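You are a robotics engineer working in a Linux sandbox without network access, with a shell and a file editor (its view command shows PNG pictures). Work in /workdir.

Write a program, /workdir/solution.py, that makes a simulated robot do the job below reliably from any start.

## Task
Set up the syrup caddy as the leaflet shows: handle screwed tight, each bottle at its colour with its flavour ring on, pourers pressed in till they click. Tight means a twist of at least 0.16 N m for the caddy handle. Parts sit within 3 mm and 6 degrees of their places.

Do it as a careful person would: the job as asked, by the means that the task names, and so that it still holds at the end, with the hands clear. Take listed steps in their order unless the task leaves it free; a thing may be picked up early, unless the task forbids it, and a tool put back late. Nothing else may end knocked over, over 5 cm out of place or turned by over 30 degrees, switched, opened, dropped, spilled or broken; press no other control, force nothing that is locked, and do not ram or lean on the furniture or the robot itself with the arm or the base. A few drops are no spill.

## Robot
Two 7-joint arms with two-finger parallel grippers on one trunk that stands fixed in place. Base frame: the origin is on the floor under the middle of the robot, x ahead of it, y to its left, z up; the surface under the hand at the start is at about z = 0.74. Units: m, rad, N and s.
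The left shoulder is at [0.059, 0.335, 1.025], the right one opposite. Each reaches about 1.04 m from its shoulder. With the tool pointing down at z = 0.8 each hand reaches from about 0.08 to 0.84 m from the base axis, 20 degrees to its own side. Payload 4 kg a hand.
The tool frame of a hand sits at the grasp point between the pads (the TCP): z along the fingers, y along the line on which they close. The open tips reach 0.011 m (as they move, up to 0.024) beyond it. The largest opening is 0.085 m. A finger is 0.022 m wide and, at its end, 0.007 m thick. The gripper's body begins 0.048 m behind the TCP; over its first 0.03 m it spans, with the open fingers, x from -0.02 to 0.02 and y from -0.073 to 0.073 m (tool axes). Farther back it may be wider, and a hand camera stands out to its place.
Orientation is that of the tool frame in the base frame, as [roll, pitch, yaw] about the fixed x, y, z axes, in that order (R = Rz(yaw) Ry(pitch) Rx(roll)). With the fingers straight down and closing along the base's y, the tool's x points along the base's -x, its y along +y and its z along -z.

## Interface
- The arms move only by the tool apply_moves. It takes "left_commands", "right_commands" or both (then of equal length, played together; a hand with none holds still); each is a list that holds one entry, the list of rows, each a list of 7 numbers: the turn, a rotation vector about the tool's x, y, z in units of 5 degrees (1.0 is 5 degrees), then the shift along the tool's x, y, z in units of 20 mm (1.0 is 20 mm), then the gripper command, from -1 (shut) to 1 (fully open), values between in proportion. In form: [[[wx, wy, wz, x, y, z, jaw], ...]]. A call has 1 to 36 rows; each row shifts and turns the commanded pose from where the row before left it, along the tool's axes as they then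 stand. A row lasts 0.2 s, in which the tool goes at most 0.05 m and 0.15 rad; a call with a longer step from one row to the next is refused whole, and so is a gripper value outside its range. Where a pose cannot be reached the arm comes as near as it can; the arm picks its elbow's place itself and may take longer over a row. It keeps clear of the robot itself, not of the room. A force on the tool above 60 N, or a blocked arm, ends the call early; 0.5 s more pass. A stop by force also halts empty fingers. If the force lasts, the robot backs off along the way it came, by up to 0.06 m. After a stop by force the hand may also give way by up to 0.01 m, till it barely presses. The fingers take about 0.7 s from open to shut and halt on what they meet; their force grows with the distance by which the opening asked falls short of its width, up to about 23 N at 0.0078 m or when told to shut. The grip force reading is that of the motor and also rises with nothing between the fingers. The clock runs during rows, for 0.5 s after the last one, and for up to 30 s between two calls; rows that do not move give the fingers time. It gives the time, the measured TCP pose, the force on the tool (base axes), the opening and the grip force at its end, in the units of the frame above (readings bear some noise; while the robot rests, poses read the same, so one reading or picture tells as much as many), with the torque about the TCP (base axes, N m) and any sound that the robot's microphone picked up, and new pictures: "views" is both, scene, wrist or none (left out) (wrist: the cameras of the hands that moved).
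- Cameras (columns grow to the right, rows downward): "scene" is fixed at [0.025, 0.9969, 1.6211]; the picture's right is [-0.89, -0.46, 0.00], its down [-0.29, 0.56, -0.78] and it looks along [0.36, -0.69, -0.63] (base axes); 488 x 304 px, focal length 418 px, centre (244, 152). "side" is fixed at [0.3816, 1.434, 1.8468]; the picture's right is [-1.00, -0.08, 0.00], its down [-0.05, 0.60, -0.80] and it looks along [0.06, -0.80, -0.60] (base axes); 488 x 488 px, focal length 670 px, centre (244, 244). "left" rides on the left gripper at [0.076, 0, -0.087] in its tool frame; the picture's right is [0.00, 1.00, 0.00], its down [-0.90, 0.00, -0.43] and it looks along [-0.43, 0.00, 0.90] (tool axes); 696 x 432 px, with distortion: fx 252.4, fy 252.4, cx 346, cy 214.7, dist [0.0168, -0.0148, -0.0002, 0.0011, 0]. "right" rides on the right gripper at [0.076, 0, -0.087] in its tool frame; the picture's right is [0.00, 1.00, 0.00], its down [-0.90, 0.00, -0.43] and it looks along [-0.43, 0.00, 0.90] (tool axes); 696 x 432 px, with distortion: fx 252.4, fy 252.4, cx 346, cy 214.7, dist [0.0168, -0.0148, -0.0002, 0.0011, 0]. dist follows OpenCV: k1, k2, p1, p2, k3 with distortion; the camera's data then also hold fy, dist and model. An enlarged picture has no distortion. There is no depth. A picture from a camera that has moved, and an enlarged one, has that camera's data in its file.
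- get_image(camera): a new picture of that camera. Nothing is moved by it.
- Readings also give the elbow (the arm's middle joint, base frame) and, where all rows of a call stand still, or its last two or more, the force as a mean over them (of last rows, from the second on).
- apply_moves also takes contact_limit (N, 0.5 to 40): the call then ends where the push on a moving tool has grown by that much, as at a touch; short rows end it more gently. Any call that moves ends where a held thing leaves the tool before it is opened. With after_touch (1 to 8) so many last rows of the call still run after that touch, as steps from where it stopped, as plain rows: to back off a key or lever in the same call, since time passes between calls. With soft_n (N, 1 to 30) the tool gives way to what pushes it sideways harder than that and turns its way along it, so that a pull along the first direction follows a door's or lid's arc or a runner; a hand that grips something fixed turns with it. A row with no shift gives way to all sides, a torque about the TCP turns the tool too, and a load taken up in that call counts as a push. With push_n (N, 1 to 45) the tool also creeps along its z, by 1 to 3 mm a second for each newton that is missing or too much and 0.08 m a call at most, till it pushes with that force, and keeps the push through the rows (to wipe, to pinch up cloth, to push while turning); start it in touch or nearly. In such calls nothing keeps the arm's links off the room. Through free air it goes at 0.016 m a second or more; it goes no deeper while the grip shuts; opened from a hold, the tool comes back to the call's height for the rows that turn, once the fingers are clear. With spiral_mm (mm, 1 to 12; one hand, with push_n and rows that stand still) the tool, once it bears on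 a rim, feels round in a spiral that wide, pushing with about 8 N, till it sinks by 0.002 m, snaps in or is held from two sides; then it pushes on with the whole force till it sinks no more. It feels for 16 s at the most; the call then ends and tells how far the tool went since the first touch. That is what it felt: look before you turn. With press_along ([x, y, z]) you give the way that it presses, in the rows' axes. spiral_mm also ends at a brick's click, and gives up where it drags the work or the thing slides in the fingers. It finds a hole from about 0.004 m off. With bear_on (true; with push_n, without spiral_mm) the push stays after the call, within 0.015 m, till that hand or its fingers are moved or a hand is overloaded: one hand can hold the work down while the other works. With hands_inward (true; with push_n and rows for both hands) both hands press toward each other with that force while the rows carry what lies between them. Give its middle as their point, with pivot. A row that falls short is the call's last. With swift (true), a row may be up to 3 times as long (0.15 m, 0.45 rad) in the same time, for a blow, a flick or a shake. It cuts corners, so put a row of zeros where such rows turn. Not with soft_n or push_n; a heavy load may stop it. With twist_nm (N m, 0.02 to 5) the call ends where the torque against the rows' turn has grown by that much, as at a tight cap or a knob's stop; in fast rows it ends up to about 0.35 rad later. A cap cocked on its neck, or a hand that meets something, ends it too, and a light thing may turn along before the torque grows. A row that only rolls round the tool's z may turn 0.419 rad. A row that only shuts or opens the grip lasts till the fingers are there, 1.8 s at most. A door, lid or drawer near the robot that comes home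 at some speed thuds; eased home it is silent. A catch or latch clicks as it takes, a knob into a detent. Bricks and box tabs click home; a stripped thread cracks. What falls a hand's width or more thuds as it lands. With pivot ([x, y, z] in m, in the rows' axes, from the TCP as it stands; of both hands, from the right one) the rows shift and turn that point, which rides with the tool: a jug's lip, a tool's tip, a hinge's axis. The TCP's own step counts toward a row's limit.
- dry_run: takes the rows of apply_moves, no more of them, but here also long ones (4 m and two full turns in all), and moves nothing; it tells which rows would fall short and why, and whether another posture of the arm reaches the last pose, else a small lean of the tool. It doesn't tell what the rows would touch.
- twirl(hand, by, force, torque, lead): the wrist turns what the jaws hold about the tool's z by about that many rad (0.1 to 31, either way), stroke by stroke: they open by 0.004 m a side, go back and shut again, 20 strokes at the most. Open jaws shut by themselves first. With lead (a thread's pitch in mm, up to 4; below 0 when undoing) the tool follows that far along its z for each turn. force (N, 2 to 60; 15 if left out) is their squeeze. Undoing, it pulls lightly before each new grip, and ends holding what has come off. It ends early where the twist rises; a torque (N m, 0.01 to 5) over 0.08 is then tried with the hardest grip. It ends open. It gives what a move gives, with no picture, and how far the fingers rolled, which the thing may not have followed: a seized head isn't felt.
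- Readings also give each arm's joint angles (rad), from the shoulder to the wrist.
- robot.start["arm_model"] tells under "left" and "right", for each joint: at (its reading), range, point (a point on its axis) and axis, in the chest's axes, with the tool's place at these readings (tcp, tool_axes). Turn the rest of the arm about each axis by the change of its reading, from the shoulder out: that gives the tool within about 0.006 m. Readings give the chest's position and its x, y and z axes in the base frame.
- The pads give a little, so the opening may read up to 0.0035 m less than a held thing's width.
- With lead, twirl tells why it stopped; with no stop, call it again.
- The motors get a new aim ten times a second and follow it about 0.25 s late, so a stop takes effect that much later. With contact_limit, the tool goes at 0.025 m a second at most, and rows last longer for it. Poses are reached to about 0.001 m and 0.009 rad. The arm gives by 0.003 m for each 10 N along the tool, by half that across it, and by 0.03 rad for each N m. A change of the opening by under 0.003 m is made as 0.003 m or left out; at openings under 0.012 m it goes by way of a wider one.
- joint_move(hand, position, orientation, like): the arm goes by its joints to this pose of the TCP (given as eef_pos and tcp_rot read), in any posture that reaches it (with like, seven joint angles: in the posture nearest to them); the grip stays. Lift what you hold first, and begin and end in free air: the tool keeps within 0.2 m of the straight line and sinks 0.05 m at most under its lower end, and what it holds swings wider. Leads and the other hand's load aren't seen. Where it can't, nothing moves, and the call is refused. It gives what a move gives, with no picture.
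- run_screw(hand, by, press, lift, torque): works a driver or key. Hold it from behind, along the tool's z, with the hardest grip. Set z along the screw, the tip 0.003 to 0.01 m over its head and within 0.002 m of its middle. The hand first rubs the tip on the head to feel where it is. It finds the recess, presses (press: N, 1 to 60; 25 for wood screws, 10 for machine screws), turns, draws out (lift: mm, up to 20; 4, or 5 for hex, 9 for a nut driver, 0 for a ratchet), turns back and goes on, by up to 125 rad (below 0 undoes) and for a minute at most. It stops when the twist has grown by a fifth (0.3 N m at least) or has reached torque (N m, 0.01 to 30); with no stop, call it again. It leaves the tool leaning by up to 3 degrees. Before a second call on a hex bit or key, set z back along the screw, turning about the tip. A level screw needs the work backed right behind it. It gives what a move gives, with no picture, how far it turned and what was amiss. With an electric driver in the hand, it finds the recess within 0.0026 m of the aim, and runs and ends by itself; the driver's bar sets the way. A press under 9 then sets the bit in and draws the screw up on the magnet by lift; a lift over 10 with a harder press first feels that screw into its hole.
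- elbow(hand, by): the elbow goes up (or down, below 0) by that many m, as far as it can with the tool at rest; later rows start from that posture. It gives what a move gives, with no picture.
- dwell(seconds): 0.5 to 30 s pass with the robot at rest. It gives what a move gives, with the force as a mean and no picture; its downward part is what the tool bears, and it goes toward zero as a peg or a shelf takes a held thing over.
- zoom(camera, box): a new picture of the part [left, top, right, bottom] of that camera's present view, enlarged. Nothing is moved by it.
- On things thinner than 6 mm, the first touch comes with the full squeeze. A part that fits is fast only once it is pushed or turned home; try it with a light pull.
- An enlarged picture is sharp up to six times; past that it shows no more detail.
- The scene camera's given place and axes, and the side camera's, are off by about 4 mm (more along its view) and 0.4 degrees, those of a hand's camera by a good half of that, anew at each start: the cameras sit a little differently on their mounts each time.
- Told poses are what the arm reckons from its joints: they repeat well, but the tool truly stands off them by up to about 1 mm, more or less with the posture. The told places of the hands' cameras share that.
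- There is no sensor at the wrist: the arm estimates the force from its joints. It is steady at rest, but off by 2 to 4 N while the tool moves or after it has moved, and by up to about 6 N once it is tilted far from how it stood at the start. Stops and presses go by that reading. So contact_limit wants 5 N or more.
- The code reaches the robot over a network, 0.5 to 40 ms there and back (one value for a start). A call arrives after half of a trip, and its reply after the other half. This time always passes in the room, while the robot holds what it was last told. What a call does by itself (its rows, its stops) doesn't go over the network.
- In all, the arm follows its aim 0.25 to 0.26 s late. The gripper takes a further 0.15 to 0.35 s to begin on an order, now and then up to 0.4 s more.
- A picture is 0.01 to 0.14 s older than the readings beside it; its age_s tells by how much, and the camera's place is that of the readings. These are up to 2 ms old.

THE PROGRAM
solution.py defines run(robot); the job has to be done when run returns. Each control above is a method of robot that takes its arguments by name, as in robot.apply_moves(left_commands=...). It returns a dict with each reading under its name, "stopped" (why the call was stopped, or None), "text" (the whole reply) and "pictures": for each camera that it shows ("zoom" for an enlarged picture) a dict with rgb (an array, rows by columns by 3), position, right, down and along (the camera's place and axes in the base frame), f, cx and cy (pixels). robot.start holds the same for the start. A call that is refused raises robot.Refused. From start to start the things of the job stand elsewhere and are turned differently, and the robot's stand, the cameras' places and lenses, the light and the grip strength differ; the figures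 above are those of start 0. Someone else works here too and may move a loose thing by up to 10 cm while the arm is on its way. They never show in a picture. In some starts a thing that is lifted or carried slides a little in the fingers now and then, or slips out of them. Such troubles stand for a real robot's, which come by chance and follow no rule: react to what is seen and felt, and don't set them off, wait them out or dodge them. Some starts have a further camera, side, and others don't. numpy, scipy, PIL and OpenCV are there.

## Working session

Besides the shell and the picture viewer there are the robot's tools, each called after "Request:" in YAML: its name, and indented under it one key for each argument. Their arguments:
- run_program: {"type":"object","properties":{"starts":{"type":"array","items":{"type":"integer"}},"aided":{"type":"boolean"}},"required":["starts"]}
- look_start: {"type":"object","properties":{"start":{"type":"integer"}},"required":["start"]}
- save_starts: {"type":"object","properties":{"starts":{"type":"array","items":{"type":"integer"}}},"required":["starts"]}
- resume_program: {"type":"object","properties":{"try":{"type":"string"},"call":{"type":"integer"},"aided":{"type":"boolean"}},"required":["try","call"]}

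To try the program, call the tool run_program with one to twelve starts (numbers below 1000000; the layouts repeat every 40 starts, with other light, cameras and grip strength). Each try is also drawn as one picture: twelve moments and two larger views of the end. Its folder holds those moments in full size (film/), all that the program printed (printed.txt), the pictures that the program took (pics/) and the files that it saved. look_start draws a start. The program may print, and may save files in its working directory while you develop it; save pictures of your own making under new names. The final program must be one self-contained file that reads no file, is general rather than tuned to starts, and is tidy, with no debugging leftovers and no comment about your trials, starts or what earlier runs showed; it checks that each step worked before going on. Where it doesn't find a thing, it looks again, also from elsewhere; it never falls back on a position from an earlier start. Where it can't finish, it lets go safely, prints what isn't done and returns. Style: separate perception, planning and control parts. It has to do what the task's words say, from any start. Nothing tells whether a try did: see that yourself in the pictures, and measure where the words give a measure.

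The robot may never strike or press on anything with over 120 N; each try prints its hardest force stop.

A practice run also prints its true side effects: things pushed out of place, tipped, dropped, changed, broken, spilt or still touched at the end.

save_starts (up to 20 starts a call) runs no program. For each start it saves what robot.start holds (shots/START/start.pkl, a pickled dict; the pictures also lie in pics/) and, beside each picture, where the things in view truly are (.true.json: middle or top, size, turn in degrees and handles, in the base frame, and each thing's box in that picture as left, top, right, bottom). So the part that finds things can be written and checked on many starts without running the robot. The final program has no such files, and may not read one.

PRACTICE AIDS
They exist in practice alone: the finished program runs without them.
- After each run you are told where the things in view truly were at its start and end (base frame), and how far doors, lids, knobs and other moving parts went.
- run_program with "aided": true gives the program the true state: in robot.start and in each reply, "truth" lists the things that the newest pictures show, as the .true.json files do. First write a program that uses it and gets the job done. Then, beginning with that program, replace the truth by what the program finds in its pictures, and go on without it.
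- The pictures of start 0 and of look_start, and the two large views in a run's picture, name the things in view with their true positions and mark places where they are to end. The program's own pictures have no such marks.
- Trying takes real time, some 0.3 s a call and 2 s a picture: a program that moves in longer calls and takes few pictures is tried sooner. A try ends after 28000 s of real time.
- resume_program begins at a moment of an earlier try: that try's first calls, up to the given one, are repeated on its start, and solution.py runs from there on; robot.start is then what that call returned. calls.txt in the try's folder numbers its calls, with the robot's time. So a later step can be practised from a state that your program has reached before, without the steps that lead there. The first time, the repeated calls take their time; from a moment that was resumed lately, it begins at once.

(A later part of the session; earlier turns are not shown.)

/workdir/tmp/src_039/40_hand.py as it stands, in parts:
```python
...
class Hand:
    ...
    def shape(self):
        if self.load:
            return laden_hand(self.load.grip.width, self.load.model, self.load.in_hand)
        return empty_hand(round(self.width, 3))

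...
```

View /workdir/runs/039_start304/film.png

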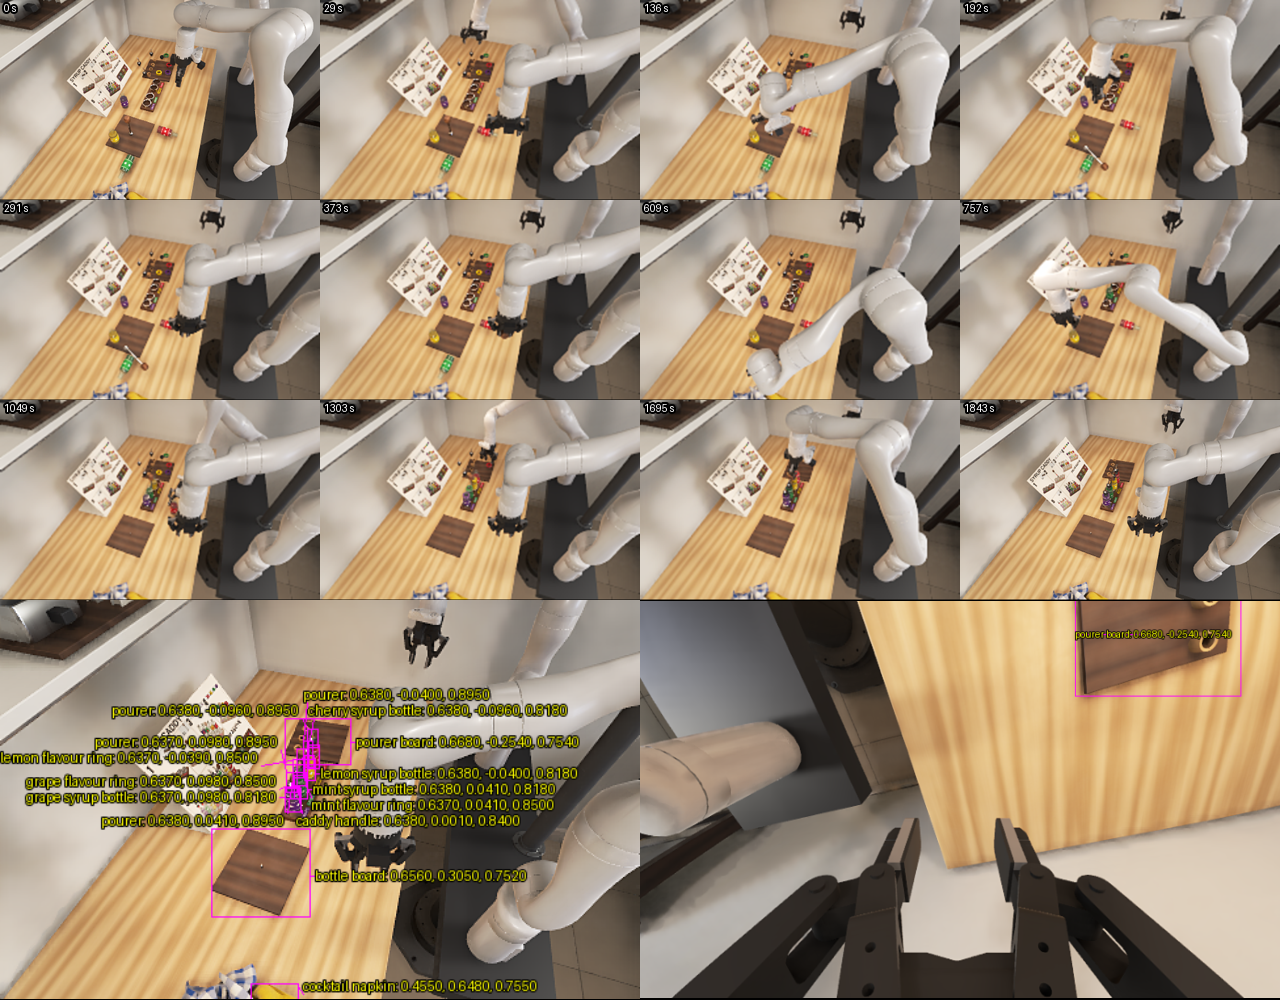

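```bash
cd /workdir && ls runs/039_start300/pics | tail -6 && cat > tmp/ends.py <<'EOF'
import sys, glob, cv2, numpy as np
run, starts, out = sys.argv[1], range(int(sys.argv[2]), int(sys.argv[3])), sys.argv[4]
tiles=[]
for s in starts:
    fs=sorted(glob.glob(f'runs/{run}_start{s}/pics/*.png')+glob.glob(f'runs/{run}_start{s}/pics/*.jpg'))
    im=cv2.imread(fs[-1]); h,w=im.shape[:2]
    im=im[int(h*0.08):int(h*0.80), int(w*0.22):int(w*0.78)]
    im=cv2.resize(im,(500,400),interpolation=cv2.INTER_AREA)
    cv2.putText(im,str(s),(5,25),0,0.8,(0,0,0),2)
    tiles.append(im)
cv2.imwrite(out,np.vstack([np.hstack(tiles[i:i+3]) for i in range(0,len(tiles),3)]))
EOF
python3 tmp/ends.py 039 300 306 tmp/ends_a.png; python3 tmp/ends.py 039 306 312 tmp/ends_b.png
```

```text
569_zoom.json
569_zoom.png
571_zoom.json
571_zoom.png
573_zoom.json
573_zoom.png
```

View /workdir/tmp/ends_a.png

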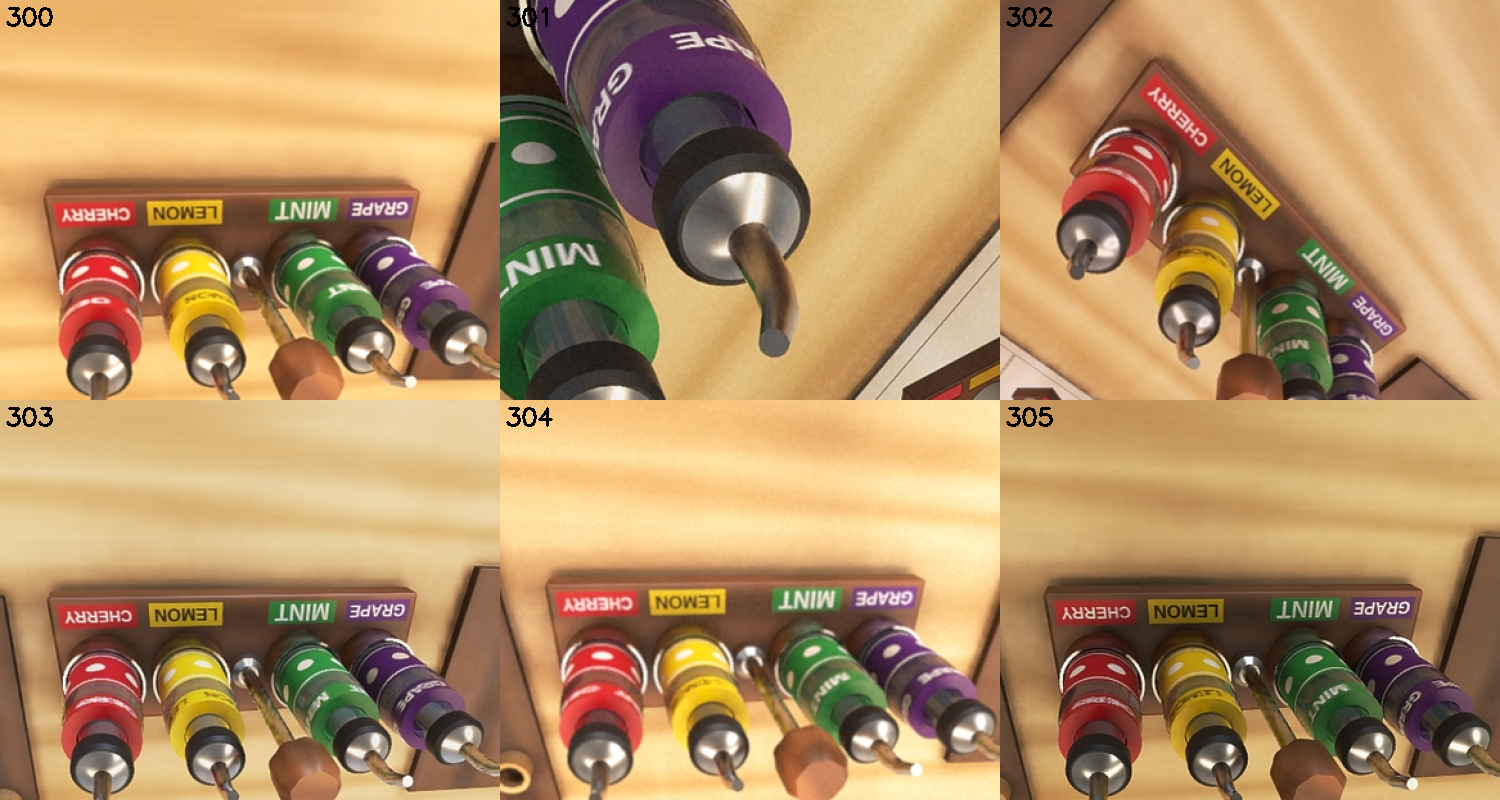

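View /workdir/tmp/ends_b.png

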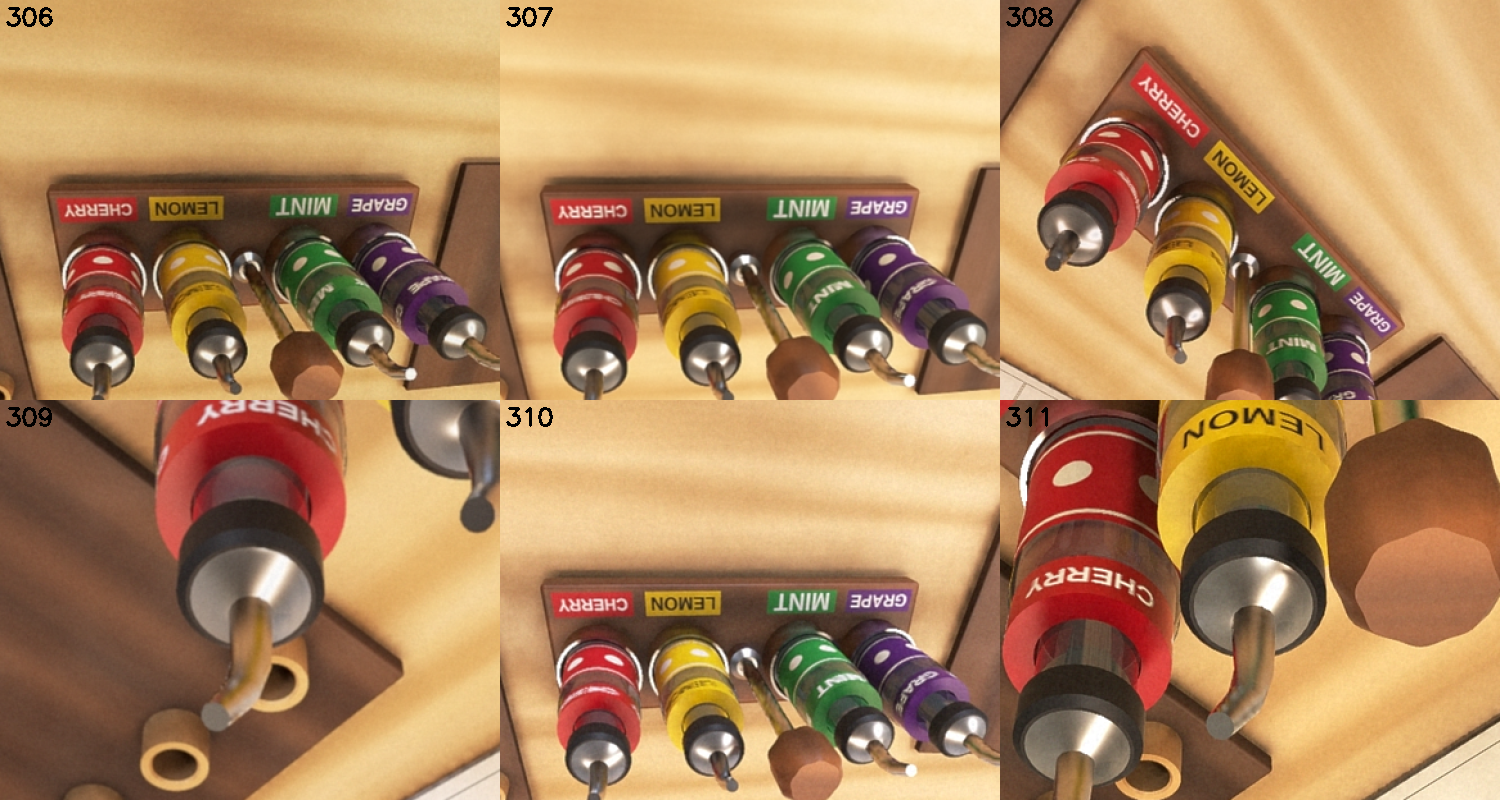

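View /workdir/runs/039_start307/film.png

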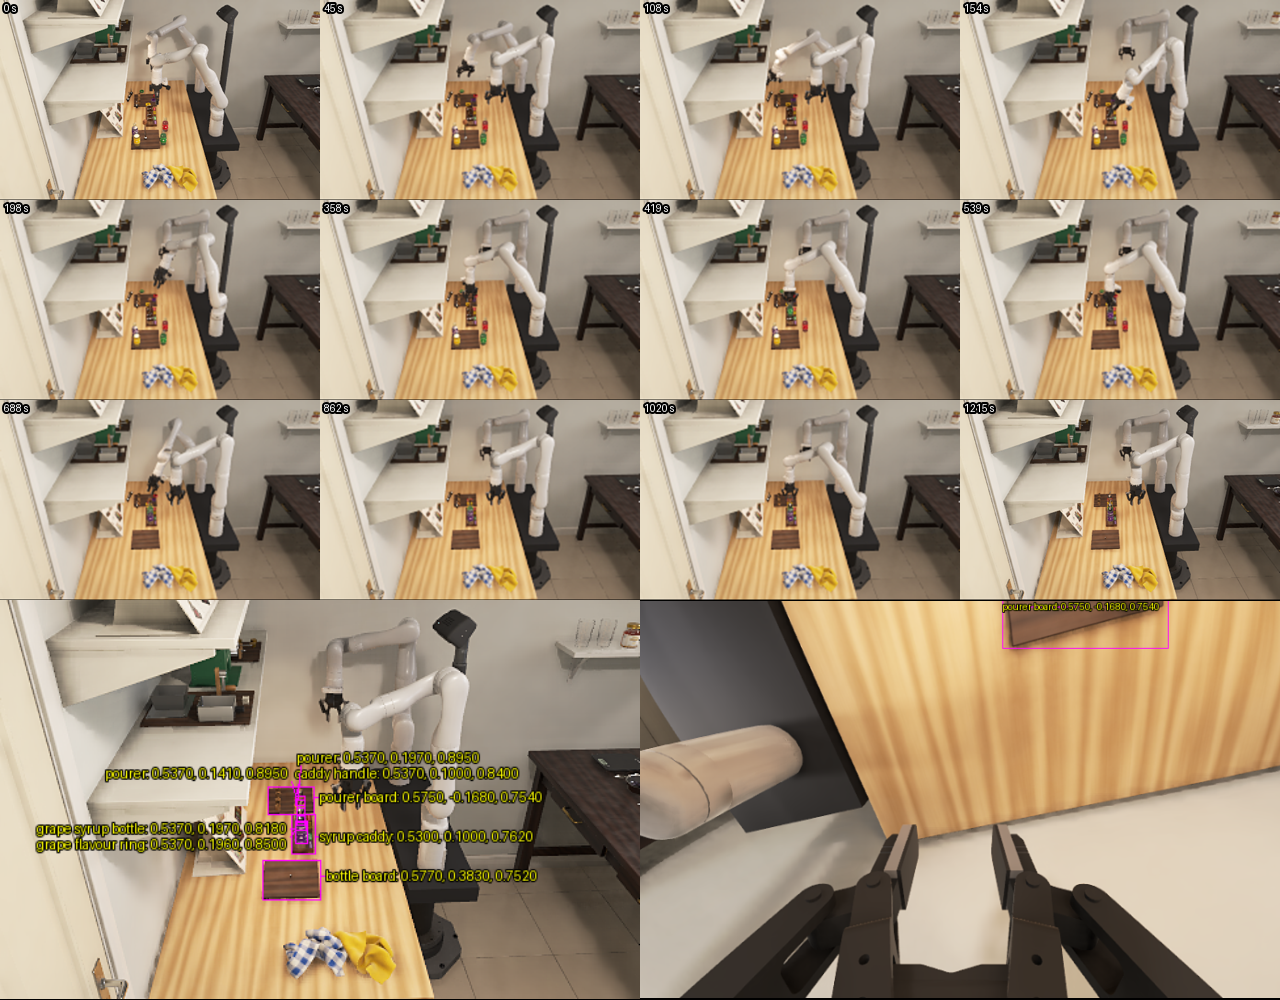

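View /workdir/runs/039_start300/film.png

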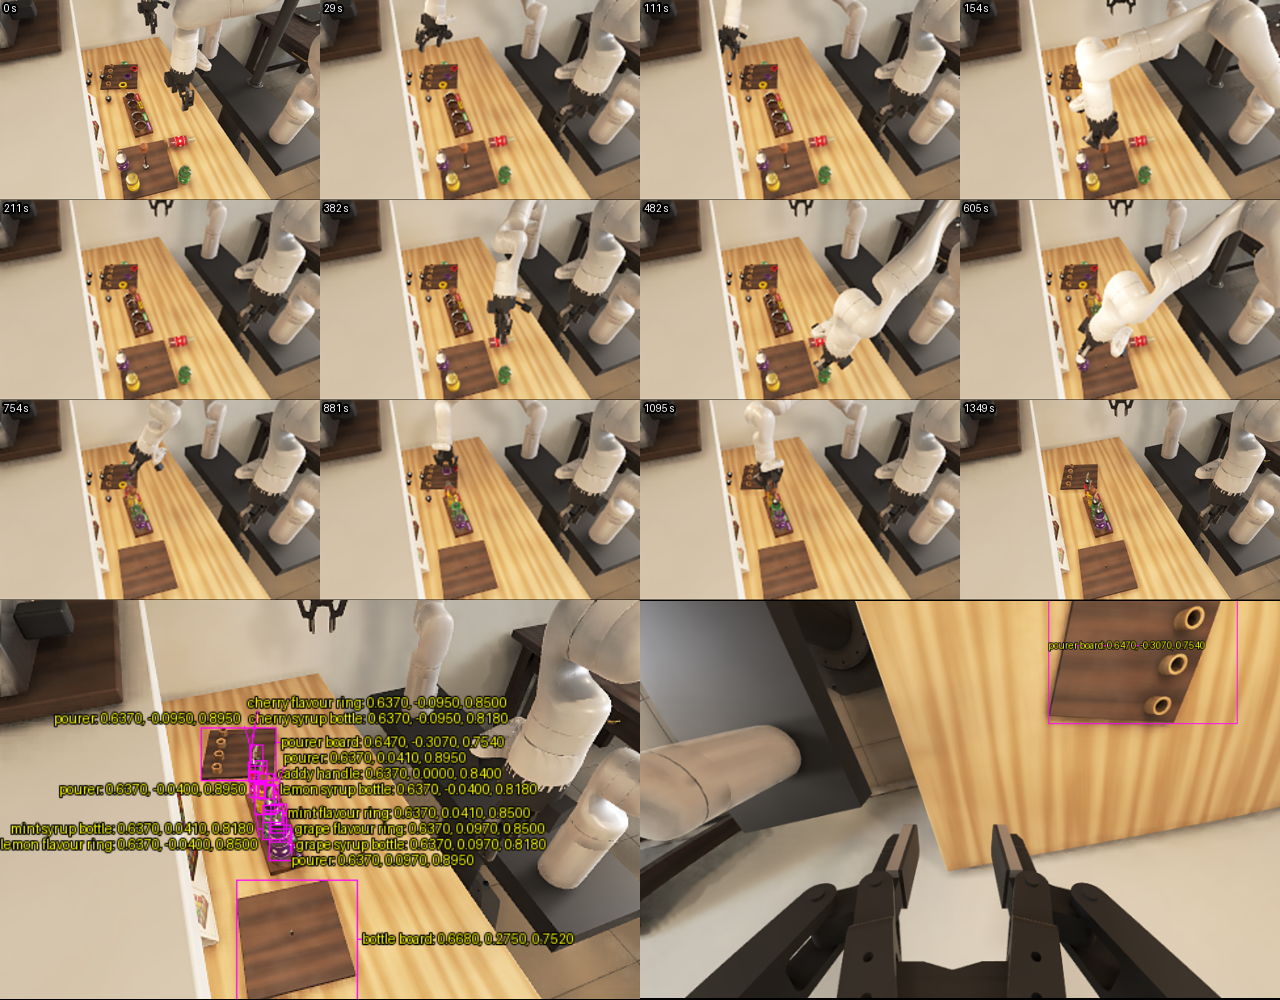

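```bash
cd /workdir && cmp solution.py runs/039_start307/solution.py && echo same; awk '{$1="";$2="";$3="";print}' runs/039_start307/calls.txt | cut -c1-60 | sort | uniq -c | sort -rn | head; grep -n -i "stop\|left the" runs/039_start307/calls.txt | head -40; ls runs/039_start307/pics | wc -l
```

```text
same
    201    apply_moves
    154    zoom
    125    joint_move
      3    twirl
316
```

```bash
cd /workdir && cat > tmp/sheet.py <<'EOF'
import sys, glob, cv2, numpy as np, os
d, a, b, out = sys.argv[1], int(sys.argv[2]), int(sys.argv[3]), sys.argv[4]
fs=sorted(glob.glob(f'runs/{d}/pics/*zoom.png'))[a:b]
tiles=[]
for f in fs:
    im=cv2.resize(cv2.imread(f),(160,100),interpolation=cv2.INTER_AREA)
    cv2.putText(im,os.path.basename(f)[:3],(2,12),0,0.45,(255,0,0),1)
    tiles.append(im)
while len(tiles)%10: tiles.append(np.zeros_like(tiles[0]))
cv2.imwrite(out,np.vstack([np.hstack(tiles[i:i+10]) for i in range(0,len(tiles),10)]))
EOF
python3 tmp/sheet.py 039_start307 12 152 tmp/sheet307.png
```

```text
(no output)
```

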